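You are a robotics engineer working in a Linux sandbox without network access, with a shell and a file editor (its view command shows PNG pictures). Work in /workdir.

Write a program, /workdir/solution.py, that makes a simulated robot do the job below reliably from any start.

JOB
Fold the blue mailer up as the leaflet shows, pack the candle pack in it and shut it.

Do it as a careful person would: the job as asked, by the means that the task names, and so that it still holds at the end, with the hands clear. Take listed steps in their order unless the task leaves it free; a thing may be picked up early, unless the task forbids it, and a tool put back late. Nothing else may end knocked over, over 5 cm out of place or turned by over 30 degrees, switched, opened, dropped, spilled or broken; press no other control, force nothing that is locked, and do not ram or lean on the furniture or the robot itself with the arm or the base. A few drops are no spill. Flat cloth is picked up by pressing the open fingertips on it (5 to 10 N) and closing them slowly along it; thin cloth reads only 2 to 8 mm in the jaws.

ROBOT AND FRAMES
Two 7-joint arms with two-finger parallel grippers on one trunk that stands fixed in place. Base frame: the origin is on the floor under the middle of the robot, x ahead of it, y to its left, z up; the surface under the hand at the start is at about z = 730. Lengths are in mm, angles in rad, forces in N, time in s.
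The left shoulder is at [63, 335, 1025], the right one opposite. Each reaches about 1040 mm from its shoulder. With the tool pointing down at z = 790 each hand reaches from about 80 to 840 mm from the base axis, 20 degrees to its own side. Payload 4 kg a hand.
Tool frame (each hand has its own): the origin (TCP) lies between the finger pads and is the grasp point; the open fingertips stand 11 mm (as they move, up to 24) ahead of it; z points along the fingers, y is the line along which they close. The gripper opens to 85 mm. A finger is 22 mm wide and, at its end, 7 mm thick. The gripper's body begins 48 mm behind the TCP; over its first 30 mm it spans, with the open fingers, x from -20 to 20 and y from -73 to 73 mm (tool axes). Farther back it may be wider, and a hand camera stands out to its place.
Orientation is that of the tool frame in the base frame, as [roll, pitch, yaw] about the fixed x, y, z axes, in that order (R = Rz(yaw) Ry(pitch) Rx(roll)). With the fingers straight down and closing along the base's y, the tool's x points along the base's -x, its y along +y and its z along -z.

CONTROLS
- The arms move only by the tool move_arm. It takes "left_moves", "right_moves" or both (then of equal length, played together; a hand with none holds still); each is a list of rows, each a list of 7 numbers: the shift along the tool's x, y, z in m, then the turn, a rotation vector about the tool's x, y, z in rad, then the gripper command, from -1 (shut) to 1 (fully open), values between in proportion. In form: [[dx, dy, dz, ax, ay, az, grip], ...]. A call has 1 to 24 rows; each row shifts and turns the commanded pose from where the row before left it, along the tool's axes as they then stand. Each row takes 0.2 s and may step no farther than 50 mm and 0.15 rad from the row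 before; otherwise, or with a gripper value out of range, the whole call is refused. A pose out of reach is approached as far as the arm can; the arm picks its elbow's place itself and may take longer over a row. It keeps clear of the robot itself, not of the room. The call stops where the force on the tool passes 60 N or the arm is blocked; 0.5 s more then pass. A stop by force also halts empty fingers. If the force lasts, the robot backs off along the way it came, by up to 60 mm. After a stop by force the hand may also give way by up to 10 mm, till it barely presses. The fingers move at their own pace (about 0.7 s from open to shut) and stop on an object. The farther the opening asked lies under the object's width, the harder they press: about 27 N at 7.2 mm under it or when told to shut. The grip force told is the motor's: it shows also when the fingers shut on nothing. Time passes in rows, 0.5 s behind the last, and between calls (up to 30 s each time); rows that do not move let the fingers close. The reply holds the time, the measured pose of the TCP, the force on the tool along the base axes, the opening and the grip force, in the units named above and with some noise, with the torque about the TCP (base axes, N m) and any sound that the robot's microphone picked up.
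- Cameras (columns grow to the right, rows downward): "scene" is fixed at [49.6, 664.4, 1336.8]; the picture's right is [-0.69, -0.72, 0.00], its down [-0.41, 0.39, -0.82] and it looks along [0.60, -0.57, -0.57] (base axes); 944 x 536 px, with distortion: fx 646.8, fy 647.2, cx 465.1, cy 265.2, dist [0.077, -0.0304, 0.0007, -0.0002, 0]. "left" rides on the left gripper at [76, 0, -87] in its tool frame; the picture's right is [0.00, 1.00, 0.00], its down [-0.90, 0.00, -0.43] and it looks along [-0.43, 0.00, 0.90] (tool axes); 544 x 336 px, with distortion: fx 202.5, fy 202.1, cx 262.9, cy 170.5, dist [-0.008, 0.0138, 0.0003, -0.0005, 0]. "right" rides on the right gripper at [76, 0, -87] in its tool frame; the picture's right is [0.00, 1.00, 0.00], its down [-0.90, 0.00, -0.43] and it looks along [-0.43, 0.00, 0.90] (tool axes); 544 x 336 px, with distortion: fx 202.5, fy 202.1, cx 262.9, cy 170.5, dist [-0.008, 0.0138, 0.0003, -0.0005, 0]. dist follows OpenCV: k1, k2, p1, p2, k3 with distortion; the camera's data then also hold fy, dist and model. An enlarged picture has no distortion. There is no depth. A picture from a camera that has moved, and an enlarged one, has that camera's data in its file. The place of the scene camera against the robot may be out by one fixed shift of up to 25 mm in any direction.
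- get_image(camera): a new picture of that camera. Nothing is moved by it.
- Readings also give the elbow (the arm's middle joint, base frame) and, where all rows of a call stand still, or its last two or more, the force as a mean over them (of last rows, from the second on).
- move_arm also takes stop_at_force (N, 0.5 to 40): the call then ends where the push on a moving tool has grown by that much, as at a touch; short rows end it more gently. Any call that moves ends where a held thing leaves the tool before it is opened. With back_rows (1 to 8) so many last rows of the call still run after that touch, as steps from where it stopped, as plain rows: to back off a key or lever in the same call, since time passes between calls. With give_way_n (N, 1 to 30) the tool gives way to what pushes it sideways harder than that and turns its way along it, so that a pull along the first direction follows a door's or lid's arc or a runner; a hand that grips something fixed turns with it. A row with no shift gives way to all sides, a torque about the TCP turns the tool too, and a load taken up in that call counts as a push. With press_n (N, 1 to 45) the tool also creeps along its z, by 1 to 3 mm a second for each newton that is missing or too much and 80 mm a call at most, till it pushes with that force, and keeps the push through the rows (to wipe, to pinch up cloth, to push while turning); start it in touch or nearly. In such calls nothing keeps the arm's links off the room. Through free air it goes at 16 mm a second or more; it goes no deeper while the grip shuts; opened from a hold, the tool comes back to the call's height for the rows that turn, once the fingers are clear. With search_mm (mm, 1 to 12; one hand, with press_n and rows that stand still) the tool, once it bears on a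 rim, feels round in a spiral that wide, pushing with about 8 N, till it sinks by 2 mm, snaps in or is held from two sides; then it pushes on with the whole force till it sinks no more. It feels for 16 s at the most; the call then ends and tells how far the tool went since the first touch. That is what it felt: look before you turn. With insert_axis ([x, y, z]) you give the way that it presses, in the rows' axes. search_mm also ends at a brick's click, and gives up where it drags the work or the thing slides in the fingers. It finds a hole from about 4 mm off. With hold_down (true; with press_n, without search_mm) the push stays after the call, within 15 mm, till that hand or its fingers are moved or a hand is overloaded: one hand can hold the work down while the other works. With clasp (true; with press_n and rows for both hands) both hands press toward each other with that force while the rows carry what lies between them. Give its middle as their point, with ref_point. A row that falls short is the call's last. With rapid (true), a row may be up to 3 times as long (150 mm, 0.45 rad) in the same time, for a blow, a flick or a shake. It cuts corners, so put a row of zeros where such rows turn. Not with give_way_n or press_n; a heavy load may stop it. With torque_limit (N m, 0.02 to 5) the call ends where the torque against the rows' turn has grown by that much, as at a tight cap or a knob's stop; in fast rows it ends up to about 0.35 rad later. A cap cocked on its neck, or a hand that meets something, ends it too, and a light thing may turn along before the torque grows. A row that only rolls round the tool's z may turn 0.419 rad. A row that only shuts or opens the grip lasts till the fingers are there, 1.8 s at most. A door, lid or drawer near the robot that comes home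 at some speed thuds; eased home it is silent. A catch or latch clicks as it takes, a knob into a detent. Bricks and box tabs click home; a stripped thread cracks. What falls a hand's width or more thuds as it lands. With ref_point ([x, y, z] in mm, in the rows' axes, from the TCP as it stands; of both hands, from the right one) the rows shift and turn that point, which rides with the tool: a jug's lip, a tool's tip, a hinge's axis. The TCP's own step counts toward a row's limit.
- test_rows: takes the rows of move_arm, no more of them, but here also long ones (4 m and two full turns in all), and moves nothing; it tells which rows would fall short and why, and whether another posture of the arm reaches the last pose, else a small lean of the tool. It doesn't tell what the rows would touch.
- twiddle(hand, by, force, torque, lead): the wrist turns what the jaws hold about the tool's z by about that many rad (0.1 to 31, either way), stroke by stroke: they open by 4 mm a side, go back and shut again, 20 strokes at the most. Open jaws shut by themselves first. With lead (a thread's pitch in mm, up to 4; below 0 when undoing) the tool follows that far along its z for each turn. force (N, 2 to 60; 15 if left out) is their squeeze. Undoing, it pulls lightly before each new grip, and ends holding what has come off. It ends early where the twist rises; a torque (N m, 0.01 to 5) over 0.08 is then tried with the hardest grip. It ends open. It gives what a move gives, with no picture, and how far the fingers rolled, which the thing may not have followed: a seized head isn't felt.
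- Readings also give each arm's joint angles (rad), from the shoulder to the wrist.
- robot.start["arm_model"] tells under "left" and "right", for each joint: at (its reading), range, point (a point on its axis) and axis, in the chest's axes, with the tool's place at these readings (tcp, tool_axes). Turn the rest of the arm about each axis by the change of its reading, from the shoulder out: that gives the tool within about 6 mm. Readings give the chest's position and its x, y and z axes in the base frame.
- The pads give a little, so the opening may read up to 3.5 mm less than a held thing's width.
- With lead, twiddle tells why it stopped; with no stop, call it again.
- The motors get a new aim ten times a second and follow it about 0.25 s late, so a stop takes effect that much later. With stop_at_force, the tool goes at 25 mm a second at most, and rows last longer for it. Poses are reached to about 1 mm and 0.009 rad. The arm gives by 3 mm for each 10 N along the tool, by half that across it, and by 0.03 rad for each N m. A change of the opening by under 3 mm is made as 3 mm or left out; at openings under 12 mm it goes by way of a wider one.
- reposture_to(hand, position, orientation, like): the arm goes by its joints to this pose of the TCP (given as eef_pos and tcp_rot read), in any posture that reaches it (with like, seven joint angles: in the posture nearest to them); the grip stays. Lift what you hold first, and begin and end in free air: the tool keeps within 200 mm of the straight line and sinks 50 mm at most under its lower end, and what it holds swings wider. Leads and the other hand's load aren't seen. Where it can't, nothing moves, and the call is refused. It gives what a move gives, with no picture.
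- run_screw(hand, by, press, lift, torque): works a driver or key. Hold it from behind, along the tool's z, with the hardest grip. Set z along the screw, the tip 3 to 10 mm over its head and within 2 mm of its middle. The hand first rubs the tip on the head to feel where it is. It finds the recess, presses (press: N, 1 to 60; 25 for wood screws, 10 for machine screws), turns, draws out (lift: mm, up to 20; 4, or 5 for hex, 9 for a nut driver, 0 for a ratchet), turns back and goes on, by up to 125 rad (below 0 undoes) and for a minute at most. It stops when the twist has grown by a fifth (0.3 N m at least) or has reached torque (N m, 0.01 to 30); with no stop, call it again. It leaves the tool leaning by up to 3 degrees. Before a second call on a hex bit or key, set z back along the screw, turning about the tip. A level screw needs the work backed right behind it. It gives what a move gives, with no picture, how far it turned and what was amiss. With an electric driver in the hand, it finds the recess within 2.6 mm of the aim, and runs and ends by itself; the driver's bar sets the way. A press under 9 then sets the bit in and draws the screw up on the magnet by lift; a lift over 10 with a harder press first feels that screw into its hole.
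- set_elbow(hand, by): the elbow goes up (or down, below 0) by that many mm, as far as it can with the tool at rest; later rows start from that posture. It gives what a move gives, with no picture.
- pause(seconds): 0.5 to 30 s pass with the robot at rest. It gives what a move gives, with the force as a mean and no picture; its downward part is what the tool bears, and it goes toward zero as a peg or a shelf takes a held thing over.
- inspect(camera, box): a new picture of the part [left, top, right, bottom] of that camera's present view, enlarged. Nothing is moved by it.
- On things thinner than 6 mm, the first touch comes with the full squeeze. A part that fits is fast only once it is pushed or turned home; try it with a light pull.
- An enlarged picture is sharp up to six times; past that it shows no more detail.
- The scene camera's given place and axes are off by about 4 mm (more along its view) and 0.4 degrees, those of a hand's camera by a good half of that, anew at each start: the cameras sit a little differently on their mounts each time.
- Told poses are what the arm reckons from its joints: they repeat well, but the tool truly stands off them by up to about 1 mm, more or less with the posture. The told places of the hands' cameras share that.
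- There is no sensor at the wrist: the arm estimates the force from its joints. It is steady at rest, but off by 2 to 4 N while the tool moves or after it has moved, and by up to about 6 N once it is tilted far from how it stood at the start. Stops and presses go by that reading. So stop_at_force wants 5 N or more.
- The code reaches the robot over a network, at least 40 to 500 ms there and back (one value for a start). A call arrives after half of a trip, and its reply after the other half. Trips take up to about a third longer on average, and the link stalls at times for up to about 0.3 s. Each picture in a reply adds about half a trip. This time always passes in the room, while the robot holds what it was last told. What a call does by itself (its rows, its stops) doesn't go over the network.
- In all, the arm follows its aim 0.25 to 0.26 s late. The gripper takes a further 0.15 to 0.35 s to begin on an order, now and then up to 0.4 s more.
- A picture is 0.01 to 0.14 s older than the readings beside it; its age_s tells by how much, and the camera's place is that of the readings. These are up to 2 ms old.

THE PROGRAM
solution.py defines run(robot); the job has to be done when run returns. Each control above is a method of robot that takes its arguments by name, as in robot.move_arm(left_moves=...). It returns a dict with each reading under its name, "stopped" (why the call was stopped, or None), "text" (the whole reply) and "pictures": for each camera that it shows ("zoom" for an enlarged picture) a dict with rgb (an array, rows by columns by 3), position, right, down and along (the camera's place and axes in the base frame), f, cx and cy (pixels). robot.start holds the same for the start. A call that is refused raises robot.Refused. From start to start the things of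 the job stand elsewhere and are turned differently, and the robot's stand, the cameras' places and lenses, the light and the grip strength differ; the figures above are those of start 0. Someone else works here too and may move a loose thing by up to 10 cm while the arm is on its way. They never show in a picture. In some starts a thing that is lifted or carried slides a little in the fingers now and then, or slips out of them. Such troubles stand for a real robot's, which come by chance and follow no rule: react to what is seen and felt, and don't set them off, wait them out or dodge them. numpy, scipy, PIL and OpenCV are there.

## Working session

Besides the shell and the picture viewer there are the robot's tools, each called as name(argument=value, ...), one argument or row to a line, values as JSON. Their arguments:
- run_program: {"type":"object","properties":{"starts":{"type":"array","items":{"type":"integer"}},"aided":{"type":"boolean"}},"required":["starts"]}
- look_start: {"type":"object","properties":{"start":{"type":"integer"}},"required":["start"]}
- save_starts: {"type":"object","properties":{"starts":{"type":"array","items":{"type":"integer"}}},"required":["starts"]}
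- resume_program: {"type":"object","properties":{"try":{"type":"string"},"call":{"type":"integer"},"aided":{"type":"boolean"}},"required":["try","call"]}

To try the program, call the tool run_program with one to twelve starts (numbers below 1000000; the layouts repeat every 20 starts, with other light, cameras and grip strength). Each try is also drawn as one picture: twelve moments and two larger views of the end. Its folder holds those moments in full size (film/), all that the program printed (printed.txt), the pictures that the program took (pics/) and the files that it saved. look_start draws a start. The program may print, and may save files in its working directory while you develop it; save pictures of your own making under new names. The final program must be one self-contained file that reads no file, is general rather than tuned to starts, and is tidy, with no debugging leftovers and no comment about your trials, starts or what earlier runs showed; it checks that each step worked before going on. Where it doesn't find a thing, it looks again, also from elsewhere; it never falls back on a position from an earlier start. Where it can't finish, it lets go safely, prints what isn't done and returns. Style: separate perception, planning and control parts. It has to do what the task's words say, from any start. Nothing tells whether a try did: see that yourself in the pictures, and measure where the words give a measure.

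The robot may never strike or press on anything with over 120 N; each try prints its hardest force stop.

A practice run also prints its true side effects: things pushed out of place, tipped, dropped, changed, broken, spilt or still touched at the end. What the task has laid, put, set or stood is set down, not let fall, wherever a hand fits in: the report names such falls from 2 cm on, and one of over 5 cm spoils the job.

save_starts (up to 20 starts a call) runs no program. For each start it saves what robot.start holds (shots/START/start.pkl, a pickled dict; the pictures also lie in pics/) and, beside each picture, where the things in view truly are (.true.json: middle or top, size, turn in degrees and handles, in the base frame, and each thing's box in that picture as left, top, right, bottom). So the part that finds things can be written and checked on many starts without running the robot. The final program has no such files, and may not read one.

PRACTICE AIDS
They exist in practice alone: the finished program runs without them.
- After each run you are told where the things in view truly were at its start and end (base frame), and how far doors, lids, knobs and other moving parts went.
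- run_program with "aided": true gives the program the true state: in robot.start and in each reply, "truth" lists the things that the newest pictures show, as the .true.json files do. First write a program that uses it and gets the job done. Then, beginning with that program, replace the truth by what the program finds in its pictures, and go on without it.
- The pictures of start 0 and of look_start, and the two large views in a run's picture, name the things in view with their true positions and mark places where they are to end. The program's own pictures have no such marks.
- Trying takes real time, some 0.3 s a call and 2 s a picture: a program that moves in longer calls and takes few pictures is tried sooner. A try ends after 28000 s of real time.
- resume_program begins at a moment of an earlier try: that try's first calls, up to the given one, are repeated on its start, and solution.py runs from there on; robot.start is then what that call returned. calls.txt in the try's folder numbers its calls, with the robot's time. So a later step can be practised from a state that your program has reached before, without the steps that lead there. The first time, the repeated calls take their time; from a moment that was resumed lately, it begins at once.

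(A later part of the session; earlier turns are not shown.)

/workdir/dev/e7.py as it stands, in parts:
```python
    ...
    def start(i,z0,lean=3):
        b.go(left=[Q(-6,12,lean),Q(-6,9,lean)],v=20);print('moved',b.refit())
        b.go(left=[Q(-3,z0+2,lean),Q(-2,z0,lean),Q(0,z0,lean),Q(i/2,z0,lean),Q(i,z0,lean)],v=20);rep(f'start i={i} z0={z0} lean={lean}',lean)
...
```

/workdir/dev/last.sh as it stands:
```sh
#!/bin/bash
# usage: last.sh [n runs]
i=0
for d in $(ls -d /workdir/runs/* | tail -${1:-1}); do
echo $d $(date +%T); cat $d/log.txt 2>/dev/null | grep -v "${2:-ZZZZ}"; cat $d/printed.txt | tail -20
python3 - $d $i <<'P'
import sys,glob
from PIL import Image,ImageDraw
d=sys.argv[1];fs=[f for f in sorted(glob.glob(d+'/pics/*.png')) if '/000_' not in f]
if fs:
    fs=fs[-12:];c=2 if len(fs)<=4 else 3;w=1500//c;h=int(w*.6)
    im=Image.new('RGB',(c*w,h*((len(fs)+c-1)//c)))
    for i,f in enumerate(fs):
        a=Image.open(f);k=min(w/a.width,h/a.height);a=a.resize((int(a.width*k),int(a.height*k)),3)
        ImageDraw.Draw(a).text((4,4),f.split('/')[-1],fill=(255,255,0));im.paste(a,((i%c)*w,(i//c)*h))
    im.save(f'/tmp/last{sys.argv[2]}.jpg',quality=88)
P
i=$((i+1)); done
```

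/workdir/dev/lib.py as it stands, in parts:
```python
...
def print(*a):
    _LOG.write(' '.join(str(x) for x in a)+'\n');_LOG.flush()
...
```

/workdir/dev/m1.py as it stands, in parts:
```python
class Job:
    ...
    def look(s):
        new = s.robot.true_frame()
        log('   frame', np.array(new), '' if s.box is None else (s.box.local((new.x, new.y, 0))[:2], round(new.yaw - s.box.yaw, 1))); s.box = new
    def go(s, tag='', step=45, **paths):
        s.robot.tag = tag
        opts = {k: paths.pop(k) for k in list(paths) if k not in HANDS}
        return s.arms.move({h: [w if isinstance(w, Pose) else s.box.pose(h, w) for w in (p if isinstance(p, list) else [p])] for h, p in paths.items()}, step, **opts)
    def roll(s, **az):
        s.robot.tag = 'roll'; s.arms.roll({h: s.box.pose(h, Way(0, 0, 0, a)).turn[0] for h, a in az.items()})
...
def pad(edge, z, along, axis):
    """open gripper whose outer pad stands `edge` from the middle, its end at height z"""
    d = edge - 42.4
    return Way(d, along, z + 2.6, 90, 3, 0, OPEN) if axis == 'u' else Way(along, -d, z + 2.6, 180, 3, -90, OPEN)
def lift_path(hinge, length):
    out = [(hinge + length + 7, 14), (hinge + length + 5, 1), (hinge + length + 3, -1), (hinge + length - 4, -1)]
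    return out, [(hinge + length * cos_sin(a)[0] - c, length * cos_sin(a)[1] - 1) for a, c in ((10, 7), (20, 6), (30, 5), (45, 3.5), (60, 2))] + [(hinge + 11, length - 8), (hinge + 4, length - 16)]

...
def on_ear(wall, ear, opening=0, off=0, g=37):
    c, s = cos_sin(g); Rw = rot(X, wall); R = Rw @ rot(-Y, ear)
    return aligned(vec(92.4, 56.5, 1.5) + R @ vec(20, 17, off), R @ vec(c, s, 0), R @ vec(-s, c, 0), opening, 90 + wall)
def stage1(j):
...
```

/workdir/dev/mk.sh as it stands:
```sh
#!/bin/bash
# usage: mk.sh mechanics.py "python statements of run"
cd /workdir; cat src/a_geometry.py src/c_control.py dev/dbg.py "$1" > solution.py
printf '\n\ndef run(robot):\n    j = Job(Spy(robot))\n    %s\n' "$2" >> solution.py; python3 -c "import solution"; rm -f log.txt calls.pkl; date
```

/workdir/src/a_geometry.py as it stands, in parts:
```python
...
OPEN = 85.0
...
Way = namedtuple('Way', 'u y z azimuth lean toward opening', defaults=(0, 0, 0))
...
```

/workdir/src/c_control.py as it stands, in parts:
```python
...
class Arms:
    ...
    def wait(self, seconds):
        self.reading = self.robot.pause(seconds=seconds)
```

run_program(
  starts=[44],
  aided=true,
)

```text
start 44: the program ran to its end; ended at 42 s after 21 calls; force stops 0; side effects: none; picture: runs/015_start44/film.png
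truly, at the start (base frame, mm): blue mailer middle [478.0, 100.0, 731.0], turned -66.0 degrees; candle pack middle [644.0, -190.0, 748.0], turned -6.0 degrees; blue mailer inside top [482.0, 102.0, 733.0], turned -66.0 degrees; blue mailer left front ear middle [355.0, 174.0, 731.0], turned to -0.0 degrees (shut 90.0, open 0.0); blue mailer left outer wall middle [428.0, 213.0, 731.0], turned to -0.0 degrees (shut 90.0, open 0.0); blue mailer left wall top middle [416.0, 241.0, 731.0], turned to 0.0 degrees (shut 90.0, open 0.0); blue mailer front wall middle [402.0, 66.0, 731.0], turned to 0.0 degrees (shut 90.0, open 0.0); blue mailer left inner wall middle [403.0, 269.0, 731.0], turned to 0.0 degrees (shut 90.0, open 0.0); cooker leg middle [510.0, -315.0, 798.0], turned -90.0 degrees; blue mailer right front ear middle [451.0, -41.0, 731.0], turned to -0.0 degrees (shut 90.0, open 0.0); cooker leg middle [555.0, -315.0, 798.0], turned -90.0 degrees; blue mailer right inner wall middle [554.0, -68.0, 731.0], turned to 0.0 degrees (shut 90.0, open 0.0); blue mailer left back ear middle [506.0, 241.0, 731.0], turned to 0.0 degrees (shut 90.0, open 0.0); blue mailer right wall top middle [541.0, -41.0, 731.0], turned to 0.0 degrees (shut 90.0, open 0.0); cooker leg middle [600.0, -315.0, 798.0], turned -90.0 degrees; blue mailer right outer wall middle [529.0, -13.0, 731.0], turned to -0.0 degrees (shut 90.0, open 0.0)
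truly, at the end (base frame, mm): blue mailer middle [499.0, 113.0, 732.0], turned -80.0 degrees; candle pack middle [644.0, -190.0, 748.0], turned -6.0 degrees; blue mailer inside top [503.0, 114.0, 733.0], turned -80.0 degrees; blue mailer right lid wing middle [587.0, 23.0, 842.0], turned to 0.0 degrees (shut 90.0, open 0.0); blue mailer left inner wall middle [467.0, 295.0, 734.0], turned to 1.1 degrees (shut 90.0, open 0.0); blue mailer right inner wall middle [531.0, -69.0, 732.0], turned to 0.0 degrees (shut 90.0, open 0.0); blue mailer left lid wing middle [551.0, 228.0, 842.0], turned to 0.1 degrees (shut 90.0, open 0.0); blue mailer left wall top middle [473.0, 265.0, 732.0], turned to 1.1 degrees (shut 90.0, open 0.0); blue mailer right wall top middle [526.0, -39.0, 731.0], turned to 0.0 degrees (shut 90.0, open 0.0); blue mailer right outer wall middle [521.0, -8.0, 732.0], turned to -0.1 degrees (shut 90.0, open 0.0); blue mailer left outer wall middle [478.0, 235.0, 732.0], turned to 0.9 degrees (shut 90.0, open 0.0); blue mailer left front ear middle [398.0, 214.0, 733.0], turned to 1.3 degrees (shut 90.0, open 0.0); blue mailer left back ear middle [536.0, 238.0, 758.0], turned to 5.8 degrees (shut 90.0, open 0.0); blue mailer right back ear middle [584.0, 10.0, 757.0], turned to -13.8 degrees (shut 90.0, open 0.0); blue mailer right front ear middle [438.0, -17.0, 732.0], turned to 0.1 degrees (shut 90.0, open 0.0); slat clip middle [472.0, 503.0, 781.0], turned -90.0 degrees
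truly, parts that move: blue mailer left front ear turns from 90 (shut) to 0 (open) degrees: -0 at the start, -0 to 2.6 on the way, 1.3 at the end; blue mailer left outer wall turns from 90 (shut) to 0 (open) degrees: -0 at the start, -0 to 3 on the way, 0.9 at the end; blue mailer left wall top turns from 90 (shut) to 0 (open) degrees: 0 at the start, 0 to 7.4 on the way, 1.1 at the end; blue mailer front wall turns from 90 (shut) to 0 (open) degrees: 0 at the start, 0 to 2.8 on the way, 1 at the end; blue mailer left inner wall turns from 90 (shut) to 0 (open) degrees: 0 at the start, 0 to 1.8 on the way, 1.1 at the end; blue mailer right front ear turns from 90 (shut) to 0 (open) degrees: -0 at the start, -0 to 0.2 on the way, 0.1 at the end; blue mailer right inner wall turns from 90 (shut) to 0 (open) degrees: 0 at the start, 0 to 0 on the way, 0 at the end; blue mailer left back ear turns from 90 (shut) to 0 (open) degrees: 0 at the start, -31.4 to 93.2 on the way, 5.8 at the end
```

```bash
cd /workdir && dev/last.sh 1
```

```text
/workdir/runs/015_start44 05:50:36
   frame [478.3 100.1 -65.9] 
[1] roll t=3.8 L(116,-102,277) F(-0,-3,-0) w85.0 q[104,20,95,109,-21,73,-27] R(195,-129,303) F(-1,1,1) w85.0 q[11,19,-23,85,8,77,79] 
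[2] over t=6.2 L(112,77,53) F(-2,-3,-1) w85.0 q[44,48,53,107,-53,52,12] R(30,25,40) F(-1,-1,1) q[5,54,-37,105,0,2,92] 
[3] hold t=7.4 R(29,26,8) F(-0,-7,23) q[5,59,-36,105,2,-3,93] -> bm=(0,2,1|-0,0)
   frame [479.6 101.3 -65.8] (array([-0.6,  1.6]), np.float64(0.1))
[4] edge t=9.0 L(102,77,2) F(6,-3,-0) w85.0 q[42,54,48,107,-59,48,15] 
[5] lift t=12.6 L(53,77,40) F(0,-2,-1) w85.0 q[47,52,52,100,-54,54,4] -> lbe=93
   frame [480.  101.3 -66.1] (array([0.2, 0.3]), np.float64(-0.2))
[6] erect t=14.9 L(52,73,22) F(1,-3,-2) w85.0 q[22,72,41,59,-49,100,-7] -> lbe=89
[7] pinch t=16.7 L(93,73,20) F(2,-5,-2) w2.8 q[20,69,41,63,-46,99,-2] -> lbe=90
[8] unhold t=18.6 R(200,-61,140) F(-1,-1,1) q[-12,44,-38,88,0,58,95] -> bm=(2,0,2|0,0)
[9] half t=21.7 L(104,55,24) F(-2,-2,-0) w3.2 q[15,42,27,127,-93,44,93] -> bm=(0,0,1|0,0) bw=47 fw=1 lbe=52
[10] carry t=23.1 L(90,101,24) F(-1,-2,0) w3.2 q[11,48,28,105,-67,56,87] -> bm=(-16,8,1|-23,0)
[11] over t=26.4 L(110,49,18) F(-4,1,-1) w3.2 q[-24,58,-1,112,-80,55,175] -> bm=(0,-1,2|0,0) bw=96 lbe=16
[12] inspect t= 
[13] over t=29.4 L(111,49,16) F(-2,-1,0) w3.2 q[-56,74,-50,111,-18,18,176] -> bm=(-1,-1,2|-1,0) bw=135 lbe=-15
[14] inspect t= 
[15] over t=31.4 L(108,46,20) F(1,1,5) w7.6 q[-58,74,-55,122,9,-2,176] -> bm=(0,-2,3|-1,2) bw=146 fw=2 lbe=-25 rbe=-17
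[16] over t=32.8 L(107,44,21) F(-0,4,12) w12.4 q[-49,68,-42,133,29,-28,168] -> bm=(1,-5,7|-1,3) bw=150 fw=3 lbe=-31 lfe=2 low=3 rbe=-29
[17] inspect t= -> bm=(1,-5,8|-1,4) lfe=3 rbe=-30
[18] back t=37.2 L(111,54,20) F(-1,-1,4) w2.8 q[-54,74,-54,106,1,26,100] -> bm=(8,18,28|9,11) bw=90 lbe=6 lfe=1 lid=1 liw=2 lwt=7
[19] open t=40.0 L(110,51,18) F(-1,-1,-3) w30.0 q[-54,75,-54,105,1,26,100] -> bm=(7,19,2|10,0) bw=82 fw=1 liw=1 low=1 lwt=1
[20] away t=41.9 L(199,-61,139) F(-1,-2,-2) q[-58,37,-56,113,7,48,92] -> rbe=-14
   frame [499.3 113.1 -80. ] (array([ 6.9, 19.3]), np.float64(10.0))
[21] inspect t= 
```

View /tmp/last0.jpg

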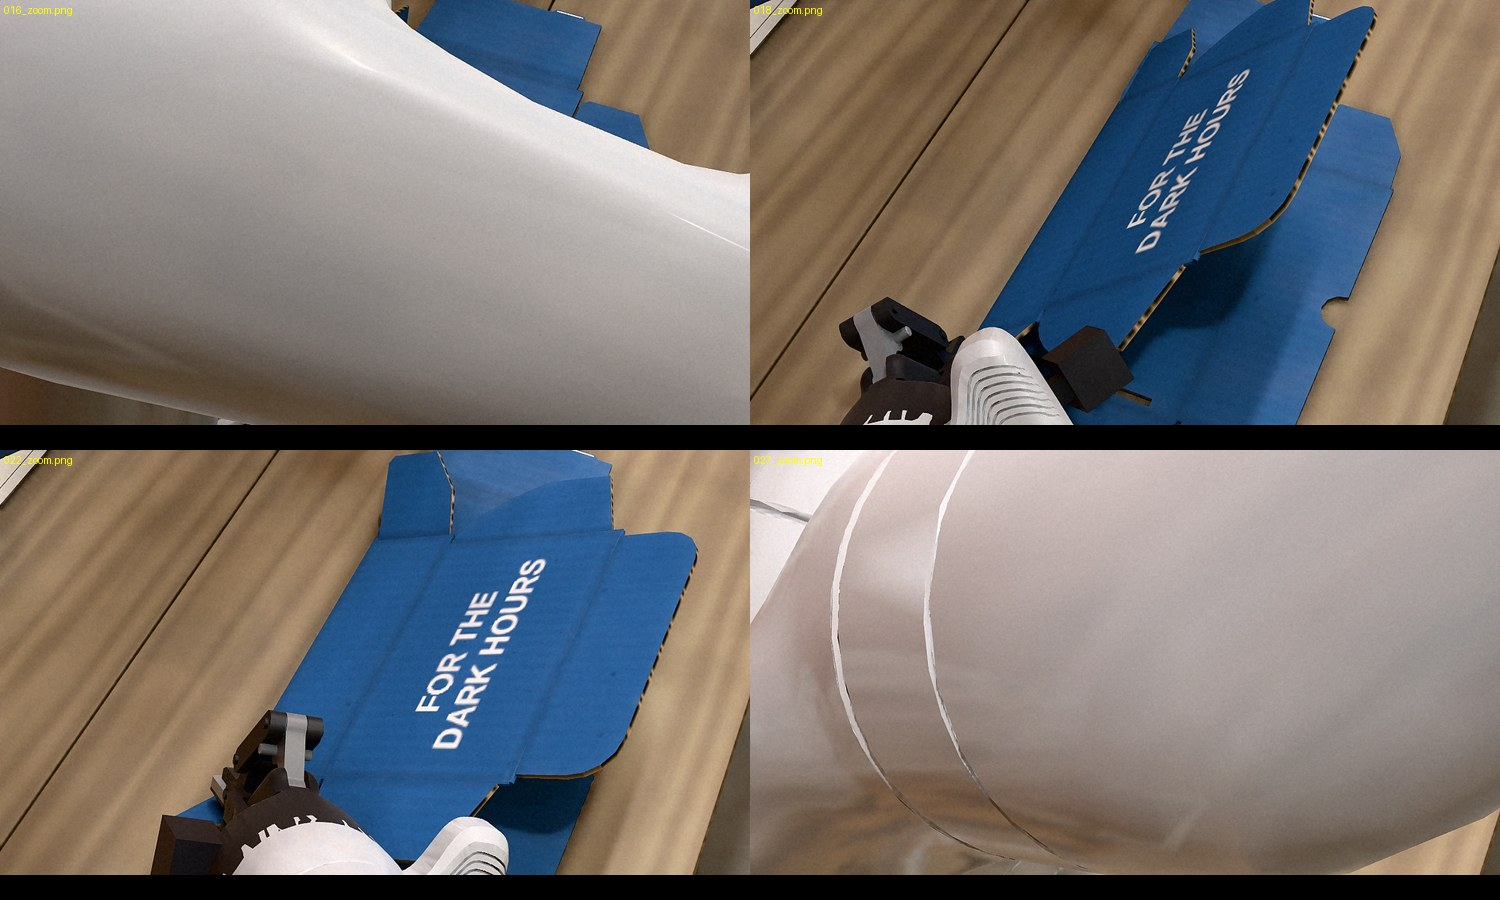

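```bash
cd /workdir
cat dev/m1.py > dev/m2.py; cat >> dev/m2.py <<'E'
def creep(j):
    var = int(j.robot.start['left_eef_pos'][0]) != 338
    j.roll(left=90, right=180)
    down, up = lift_path(92.4, 53.1)
    j.go('over', left=pad(155, 50, 77, 'u'), right=Way(30, 25, 40, 180, 38, -40))
    j.go('hold', 15, right=Way(30, 25, -5, 180, 38, -40)); j.look()
    j.go('edge', 20, left=[pad(*p, 77, 'u') for p in down])
    j.go('lift', 8, left=[pad(*p, 77, 'u') for p in up]); j.look()
    j.go('erect', 15, left=on_ear(0, 90, OPEN, 40))
    for t in ((0, 4, 12, 30) if not var else (10, 10)):
        j.go('pinch', 15, left=[on_ear(0, 90)] * 2)
        if var: j.go('more', left=on_ear(0, 115))
        if t: j.arms.wait(t)
        j.go('open', 15, left=[on_ear(0, 90, OPEN)] * 2)
        j.arms.wait(2)
    j.arms.wait(10)
E
dev/mk.sh dev/m2.py "creep(j)"
```

```text
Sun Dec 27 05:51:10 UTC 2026
```

run_program(
  starts=[44,84],
  aided=true,
)

```text
start 44: the program ran to its end; ended at 98 s after 22 calls; force stops 0; side effects: cb box is still touched; picture: runs/016_start44/film.png
truly, at the start (base frame, mm): blue mailer middle [478.0, 100.0, 731.0], turned -66.0 degrees; candle pack middle [644.0, -190.0, 748.0], turned -6.0 degrees; blue mailer inside top [482.0, 102.0, 733.0], turned -66.0 degrees; blue mailer left front ear middle [355.0, 174.0, 731.0], turned to -0.0 degrees (shut 90.0, open 0.0); blue mailer left outer wall middle [428.0, 213.0, 731.0], turned to -0.0 degrees (shut 90.0, open 0.0); blue mailer left wall top middle [416.0, 241.0, 731.0], turned to 0.0 degrees (shut 90.0, open 0.0); blue mailer front wall middle [402.0, 66.0, 731.0], turned to 0.0 degrees (shut 90.0, open 0.0); blue mailer left inner wall middle [403.0, 269.0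, 731.0], turned to 0.0 degrees (shut 90.0, open 0.0); cooker leg middle [510.0, -315.0, 798.0], turned -90.0 degrees; blue mailer right front ear middle [451.0, -41.0, 731.0], turned to -0.0 degrees (shut 90.0, open 0.0); cooker leg middle [555.0, -315.0, 798.0], turned -90.0 degrees; blue mailer right inner wall middle [554.0, -68.0, 731.0], turned to 0.0 degrees (shut 90.0, open 0.0); blue mailer left back ear middle [506.0, 241.0, 731.0], turned to 0.0 degrees (shut 90.0, open 0.0); blue mailer right wall top middle [541.0, -41.0, 731.0], turned to 0.0 degrees (shut 90.0, open 0.0); cooker leg middle [600.0, -315.0, 798.0], turned -90.0 degrees; blue mailer right outer wall middle [529.0, -13.0, 731.0], turned to -0.0 degrees (shut 90.0, open 0.0)
truly, at the end (base frame, mm): blue mailer middle [481.0, 102.0, 731.0], turned -66.0 degrees; candle pack middle [644.0, -190.0, 748.0], turned -6.0 degrees; blue mailer inside top [485.0, 104.0, 733.0], turned -66.0 degrees; blue mailer left back ear middle [513.0, 235.0, 750.0], turned to 49.4 degrees (shut 90.0, open 0.0); blue mailer back wall middle [558.0, 136.0, 732.0], turned to 0.1 degrees (shut 90.0, open 0.0); blue mailer right outer wall middle [531.0, -11.0, 732.0], turned to 0.0 degrees (shut 90.0, open 0.0); blue mailer left outer wall middle [431.0, 215.0, 732.0], turned to 0.0 degrees (shut 90.0, open 0.0); blue mailer left lid wing middle [592.0, 265.0, 732.0], turned to 0.1 degrees (shut 90.0, open 0.0); blue mailer right back ear middle [604.0, 28.0, 732.0], turned to 0.1 degrees (shut 90.0, open 0.0); blue mailer left wall top middle [419.0, 243.0, 732.0], turned to -0.0 degrees (shut 90.0, open 0.0); blue mailer front wall middle [404.0, 68.0, 732.0], turned to 0.0 degrees (shut 90.0, open 0.0);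 blue mailer right wall top middle [543.0, -39.0, 732.0], turned to -0.0 degrees (shut 90.0, open 0.0); blue mailer left inner wall middle [406.0, 271.0, 732.0], turned to -0.0 degrees (shut 90.0, open 0.0); blue mailer right front ear middle [453.0, -39.0, 732.0], turned to 0.0 degrees (shut 90.0, open 0.0); blue mailer lid middle [633.0, 169.0, 732.0], turned to -0.0 degrees (shut 90.0, open 0.0); blue mailer right inner wall middle [556.0, -67.0, 732.0], turned to -0.0 degrees (shut 90.0, open 0.0)
truly, parts that move: blue mailer left front ear turns from 90 (shut) to 0 (open) degrees: -0 at the start, -0 to -0 on the way, -0 at the end; blue mailer left outer wall turns from 90 (shut) to 0 (open) degrees: -0 at the start, -0 to -0 on the way, 0 at the end; blue mailer left wall top turns from 90 (shut) to 0 (open) degrees: 0 at the start, 0 to 0 on the way, -0 at the end; blue mailer front wall turns from 90 (shut) to 0 (open) degrees: 0 at the start, 0 to 0 on the way, 0 at the end; blue mailer left inner wall turns from 90 (shut) to 0 (open) degrees: 0 at the start, 0 to 0 on the way, -0 at the end; blue mailer right front ear turns from 90 (shut) to 0 (open) degrees: -0 at the start, -0 to -0 on the way, 0 at the end; blue mailer right inner wall turns from 90 (shut) to 0 (open) degrees: 0 at the start, 0 to 0 on the way, -0 at the end; blue mailer left back ear turns from 90 (shut) to 0 (open) degrees: 0 at the start, 0 to 94.3 on the way, 49.4 at the end

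start 84: the program ran to its end; ended at 63 s after 17 calls; force stops 0; side effects: cb box is still touched; picture: runs/016_start84/film.png
truly, at the start (base frame, mm): blue mailer middle [478.0, 100.0, 731.0], turned -66.0 degrees; candle pack middle [644.0, -190.0, 748.0], turned -6.0 degrees; blue mailer inside top [482.0, 102.0, 733.0], turned -66.0 degrees; cooker leg middle [510.0, -315.0, 798.0], turned -90.0 degrees; cooker leg middle [555.0, -315.0, 798.0], turned -90.0 degrees; cooker leg middle [600.0, -315.0, 798.0], turned -90.0 degrees; cooker leg middle [645.0, -315.0, 798.0], turned -90.0 degrees; blue mailer right inner wall middle [554.0, -68.0, 731.0], turned to 0.0 degrees (shut 90.0, open 0.0); blue mailer right wall top middle [541.0, -41.0, 731.0], turned to 0.0 degrees (shut 90.0, open 0.0); blue mailer left outer wall middle [428.0, 213.0, 731.0], turned to -0.0 degrees (shut 90.0, open 0.0); blue mailer right front ear middle [451.0, -41.0, 731.0], turned to -0.0 degrees (shut 90.0, open 0.0); blue mailer left front ear middle [355.0, 174.0, 731.0], turned to -0.0 degrees (shut 90.0, open 0.0); blue mailer left wall top middle [416.0, 241.0, 731.0], turned to 0.0 degrees (shut 90.0, open 0.0); blue mailer right outer wall middle [529.0, -13.0, 731.0], turned to -0.0 degrees (shut 90.0, open 0.0); blue mailer left inner wall middle [403.0, 269.0, 731.0], turned to 0.0 degrees (shut 90.0, open 0.0); wick knob middle [427.0, -355.0, 739.0], turned 90.0 degrees
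truly, at the end (base frame, mm): blue mailer middle [481.0, 103.0, 731.0], turned -66.0 degrees; candle pack middle [644.0, -190.0, 748.0], turned -6.0 degrees; blue mailer inside top [485.0, 104.0, 733.0], turned -66.0 degrees; blue mailer left back ear middle [516.0, 229.0, 755.0], turned to 67.6 degrees (shut 90.0, open 0.0); blue mailer back wall middle [558.0, 137.0, 732.0], turned to 0.2 degrees (shut 90.0, open 0.0); blue mailer right outer wall middle [531.0, -10.0, 732.0], turned to 0.0 degrees (shut 90.0, open 0.0); blue mailer left outer wall middle [431.0, 216.0, 732.0], turned to 0.0 degrees (shut 90.0, open 0.0); blue mailer left lid wing middle [592.0, 266.0, 732.0], turned to 0.1 degrees (shut 90.0, open 0.0); blue mailer left wall top middle [419.0, 244.0, 732.0], turned to -0.0 degrees (shut 90.0, open 0.0); blue mailer right back ear middle [604.0, 29.0, 732.0], turned to 0.0 degrees (shut 90.0, open 0.0); blue mailer front wall middle [405.0, 69.0, 732.0], turned to 0.0 degrees (shut 90.0, open 0.0); blue mailer right wall top middle [544.0, -39.0, 732.0], turned to -0.0 degrees (shut 90.0, open 0.0); blue mailer left inner wall middle [407.0, 272.0, 732.0], turned to -0.0 degrees (shut 90.0, open 0.0); blue mailer right front ear middle [453.0, -38.0, 732.0], turned to 0.0 degrees (shut 90.0, open 0.0); blue mailer lid middle [634.0, 170.0, 732.0], turned to -0.0 degrees (shut 90.0, open 0.0); blue mailer right inner wall middle [556.0, -66.0, 732.0], turned to -0.0 degrees (shut 90.0, open 0.0)
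truly, parts that move: blue mailer right inner wall turns from 90 (shut) to 0 (open) degrees: 0 at the start, 0 to 0 on the way, -0 at the end; blue mailer right wall top turns from 90 (shut) to 0 (open) degrees: 0 at the start, 0 to 0 on the way, -0 at the end; blue mailer left outer wall turns from 90 (shut) to 0 (open) degrees: -0 at the start, -0 to -0 on the way, 0 at the end; blue mailer right front ear turns from 90 (shut) to 0 (open) degrees: -0 at the start, -0 to -0 on the way, 0 at the end; blue mailer left front ear turns from 90 (shut) to 0 (open) degrees: -0 at the start, -0 to -0 on the way, -0 at the end; blue mailer left wall top turns from 90 (shut) to 0 (open) degrees: 0 at the start, 0 to 0 on the way, -0 at the end; blue mailer right outer wall turns from 90 (shut) to 0 (open) degrees: -0 at the start, -0 to -0 on the way, 0 at the end; blue mailer left inner wall turns from 90 (shut) to 0 (open) degrees: 0 at the start, 0 to 0 on the way, -0 at the end
```

```bash
cd /workdir; python3 - <<'E'
import pickle,glob
for d in sorted(glob.glob('/workdir/runs/016*')):
    f=open(d+'/calls.pkl','rb');print(d)
    try:
        while 1:
            n,kw,r=pickle.load(f);print(n,r['time'],r['left_opening'],[t['now'] for t in r['truth'] if t['name'].endswith('left back ear')])
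    except EOFError: pass
E
```

```text
/workdir/runs/016_start44
move_arm 3.8 85.2 [0.0]
move_arm 6.2 85.2 [0.0]
move_arm 7.4 85.2 [0.0]
move_arm 9.0 85.2 [-0.0]
move_arm 12.4 86.0 [94.3]
move_arm 14.0 85.2 [89.7]
move_arm 15.6 3.2 [89.9]
move_arm 17.5 85.2 [49.4]
pause 20.1 85.2 [49.4]
move_arm 22.2 2.8 [90.2]
pause 26.9 2.8 [90.2]
move_arm 28.7 85.2 [49.4]
pause 31.3 85.2 [49.4]
move_arm 33.3 2.8 [90.1]
pause 45.9 2.8 [90.1]
move_arm 47.7 85.2 [49.4]
pause 50.4 85.2 [49.4]
move_arm 52.6 3.2 [90.1]
pause 83.2 3.2 [90.1]
move_arm 85.0 85.2 [49.4]
pause 87.6 85.2 [49.4]
pause 98.2 85.2 [49.4]
/workdir/runs/016_start84
move_arm 3.7 85.1 []
move_arm 7.0 85.1 [0.0]
move_arm 8.3 85.1 [0.0]
move_arm 10.0 85.1 [0.0]
move_arm 14.2 85.1 [85.1]
move_arm 15.9 85.1 [88.5]
move_arm 17.6 2.8 [89.8]
move_arm 19.0 3.1 [115.0]
pause 29.7 3.1 [115.1]
move_arm 31.4 85.1 [67.4]
pause 34.0 85.1 [67.4]
move_arm 36.1 2.8 [90.2]
move_arm 37.6 2.8 [114.8]
pause 48.2 3.1 [114.9]
move_arm 49.9 85.1 [67.6]
pause 52.6 85.1 [67.6]
pause 63.2 85.1 [67.6]
```

```bash
cd /workdir && ls && cat src/a_geometry.py src/c_control.py
```

```text
dev
pics
runs
shots
solution.py
src
start0
"""Folds the blue mailer, packs the candle pack in it and shuts the lid.

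Mailer frame: origin under the middle of the base, X to the right, Y toward the lid, Z up; mm and degrees.
A hand's waypoints use u, the distance along X toward that hand's own side, so one path serves both hands.
"""
from collections import namedtuple

import cv2
import numpy as np
from scipy.spatial.transform import Rotation

# ================================================================ geometry

TABLE = 730.0
X, Y, Z = np.eye(3)
HANDS = ('left', 'right')
SIGN = {'left': -1, 'right': 1}
OTHER = {'left': 'right', 'right': 'left'}
OPEN = 85.0


def vec(*a):
    return np.array(a, float)


def cos_sin(deg):
    return np.cos(np.radians(deg)), np.sin(np.radians(deg))


def rot(axis, deg):
    return Rotation.from_rotvec(np.radians(deg) * np.asarray(axis, float)).as_matrix()


def wrap(deg):
    return (deg + 180) % 360 - 180


def tool_axes(turn):
    """Axes of a tool given as (azimuth of its camera side, lean of its wrist along x, along y)."""
    lean = Rotation.from_rotvec(np.radians([-turn[2], turn[1], 0])).as_matrix()
    return lean @ rot(Z, turn[0] - 180) @ np.diag([-1.0, 1, -1])


def tool_turn(axes, near):
    """Inverse of tool_axes, with the azimuth closest to near."""
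    normal = np.cross(-Z, axes[:, 2])
    size = np.linalg.norm(normal)
    lean = normal / max(size, 1e-9) * np.arctan2(size, -axes[2, 2])
    x = Rotation.from_rotvec(-lean).apply(axes[:, 0])
    azimuth = np.degrees(np.arctan2(x[1], x[0]))
    return vec(near + wrap(azimuth - near), np.degrees(lean[1]), -np.degrees(lean[0]))


def tip_ahead(opening):
    """How far the fingertips stand ahead of the TCP."""
    return np.sqrt(57.5 ** 2 - (opening / 2 - 5.7) ** 2) - 33


Pose = namedtuple('Pose', 'tip turn opening')
Way = namedtuple('Way', 'u y z azimuth lean toward opening', defaults=(0, 0, 0))


class Frame(namedtuple('Frame', 'x y yaw')):
    """A place on the table."""

    def world(self, points):
        return np.asarray(points, float) @ rot(Z, self.yaw).T + vec(self.x, self.y, TABLE)

    def local(self, points):
        return (np.asarray(points, float) - vec(self.x, self.y, TABLE)) @ rot(Z, self.yaw)

    def pose(self, hand, way):
        azimuth, toward = way.azimuth, way.toward
        if hand == 'left':
            azimuth, toward = 180 - azimuth, 180 - toward
        c, s = cos_sin(toward + self.yaw)
        return Pose(self.world((SIGN[hand] * way.u, way.y, way.z)),
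                    vec(azimuth + self.yaw, way.lean * c, way.lean * s), way.opening)


# ================================================================ control

class Failed(Exception):
    """A step could not be brought to its end."""


class Arms:
    """Turns fingertip waypoints into rows for move_arm and keeps track of the commanded poses."""

    def __init__(self, robot):
        self.robot = robot
        self.reading = robot.start
        self.aim = {}
        for hand in HANDS:
            q7 = np.degrees(self.reading[hand + '_joint angles'][6])
            opening = self.reading[hand + '_opening']
            self.adopt(hand, SIGN[hand] * (q7 + 28), 0.0 if opening < 2 else min(opening, OPEN))

    def adopt(self, hand, azimuth, opening):
        """Takes the measured pose as the commanded one."""
        axes = Rotation.from_euler('xyz', self.reading[hand + '_tcp_rot']).as_matrix()
        tip = np.array(self.reading[hand + '_eef_pos']) + axes[:, 2] * tip_ahead(opening)
        self.aim[hand] = Pose(tip, tool_turn(axes, azimuth), opening)

    def tip(self, hand):
        axes = Rotation.from_euler('xyz', self.reading[hand + '_tcp_rot']).as_matrix()
        return np.array(self.reading[hand + '_eef_pos']) + axes[:, 2] * tip_ahead(self.aim[hand].opening)

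    def force(self, hand):
        return np.array(self.reading[hand + '_ft_force'])

    def opening(self, hand):
        return self.reading[hand + '_opening']

    @staticmethod
    def between(a, b, part):
        return Pose(*(p + (q - p) * part for p, q in zip(a, b)))

    @staticmethod
    def row(a, b):
        axes_a, axes_b = tool_axes(a.turn), tool_axes(b.turn)
        shift = b.tip - axes_b[:, 2] * tip_ahead(b.opening) - a.tip + axes_a[:, 2] * tip_ahead(a.opening)
        turn = Rotation.from_matrix(axes_a.T @ axes_b).as_rotvec()
        return [*map(float, axes_a.T @ shift / 1000), *map(float, turn), float(b.opening / OPEN * 2 - 1)]

    def row_count(self, a, b, step, roll):
        sixths = np.array([self.row(self.between(a, b, k / 6), self.between(a, b, (k + 1) / 6)) for k in range(6)])
        shift = 6000 * np.linalg.norm(sixths[:, :3], axis=1).max()
        turn = 6 * np.linalg.norm(sixths[:, 3:6], axis=1).max()
        return int(np.ceil(max(shift / step, turn / (0.4 if roll else 0.14), abs(b.opening - a.opening) / 30, 1) - 1e-6))

    def move(self, paths, step=45, roll=False, **options):
        """Plays the hands' lists of poses together, waypoint by waypoint; False if the arms were stopped."""
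        tracks = {hand: [self.aim[hand]] for hand in paths}
        for k in range(max(map(len, paths.values()))):
            goals = {hand: path[min(k, len(path) - 1)] for hand, path in paths.items()}
            count = max(self.row_count(tracks[hand][-1], goals[hand], step, roll) for hand in paths)
            for hand, track in tracks.items():
                track += [self.between(track[-1], goals[hand], (i + 1) / count) for i in range(count)]
        for first in range(0, len(track) - 1, 24):
            rows = {}
            for hand, track in tracks.items():
                part = track[first:first + 25]
                rows[hand + '_moves'] = [self.row(a, b) for a, b in zip(part, part[1:])]
            self.reading = self.robot.move_arm(**rows, **options)
            for hand, track in tracks.items():
                self.aim[hand] = track[first:first + 25][-1]
            if self.reading['stopped'] or 'out of reach' in self.reading['text']:
                for hand in paths:
                    self.adopt(hand, self.aim[hand].turn[0], self.aim[hand].opening)
                return False
        return True

    def roll(self, azimuths):
        """Turns the hands about their own axes."""
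        paths = {}
        for hand, azimuth in azimuths.items():
            aim = self.aim[hand]
            paths[hand] = [aim._replace(turn=vec(azimuth, *aim.turn[1:]))]
        return self.move(paths, roll=True)

    def wait(self, seconds):
        self.reading = self.robot.pause(seconds=seconds)
```

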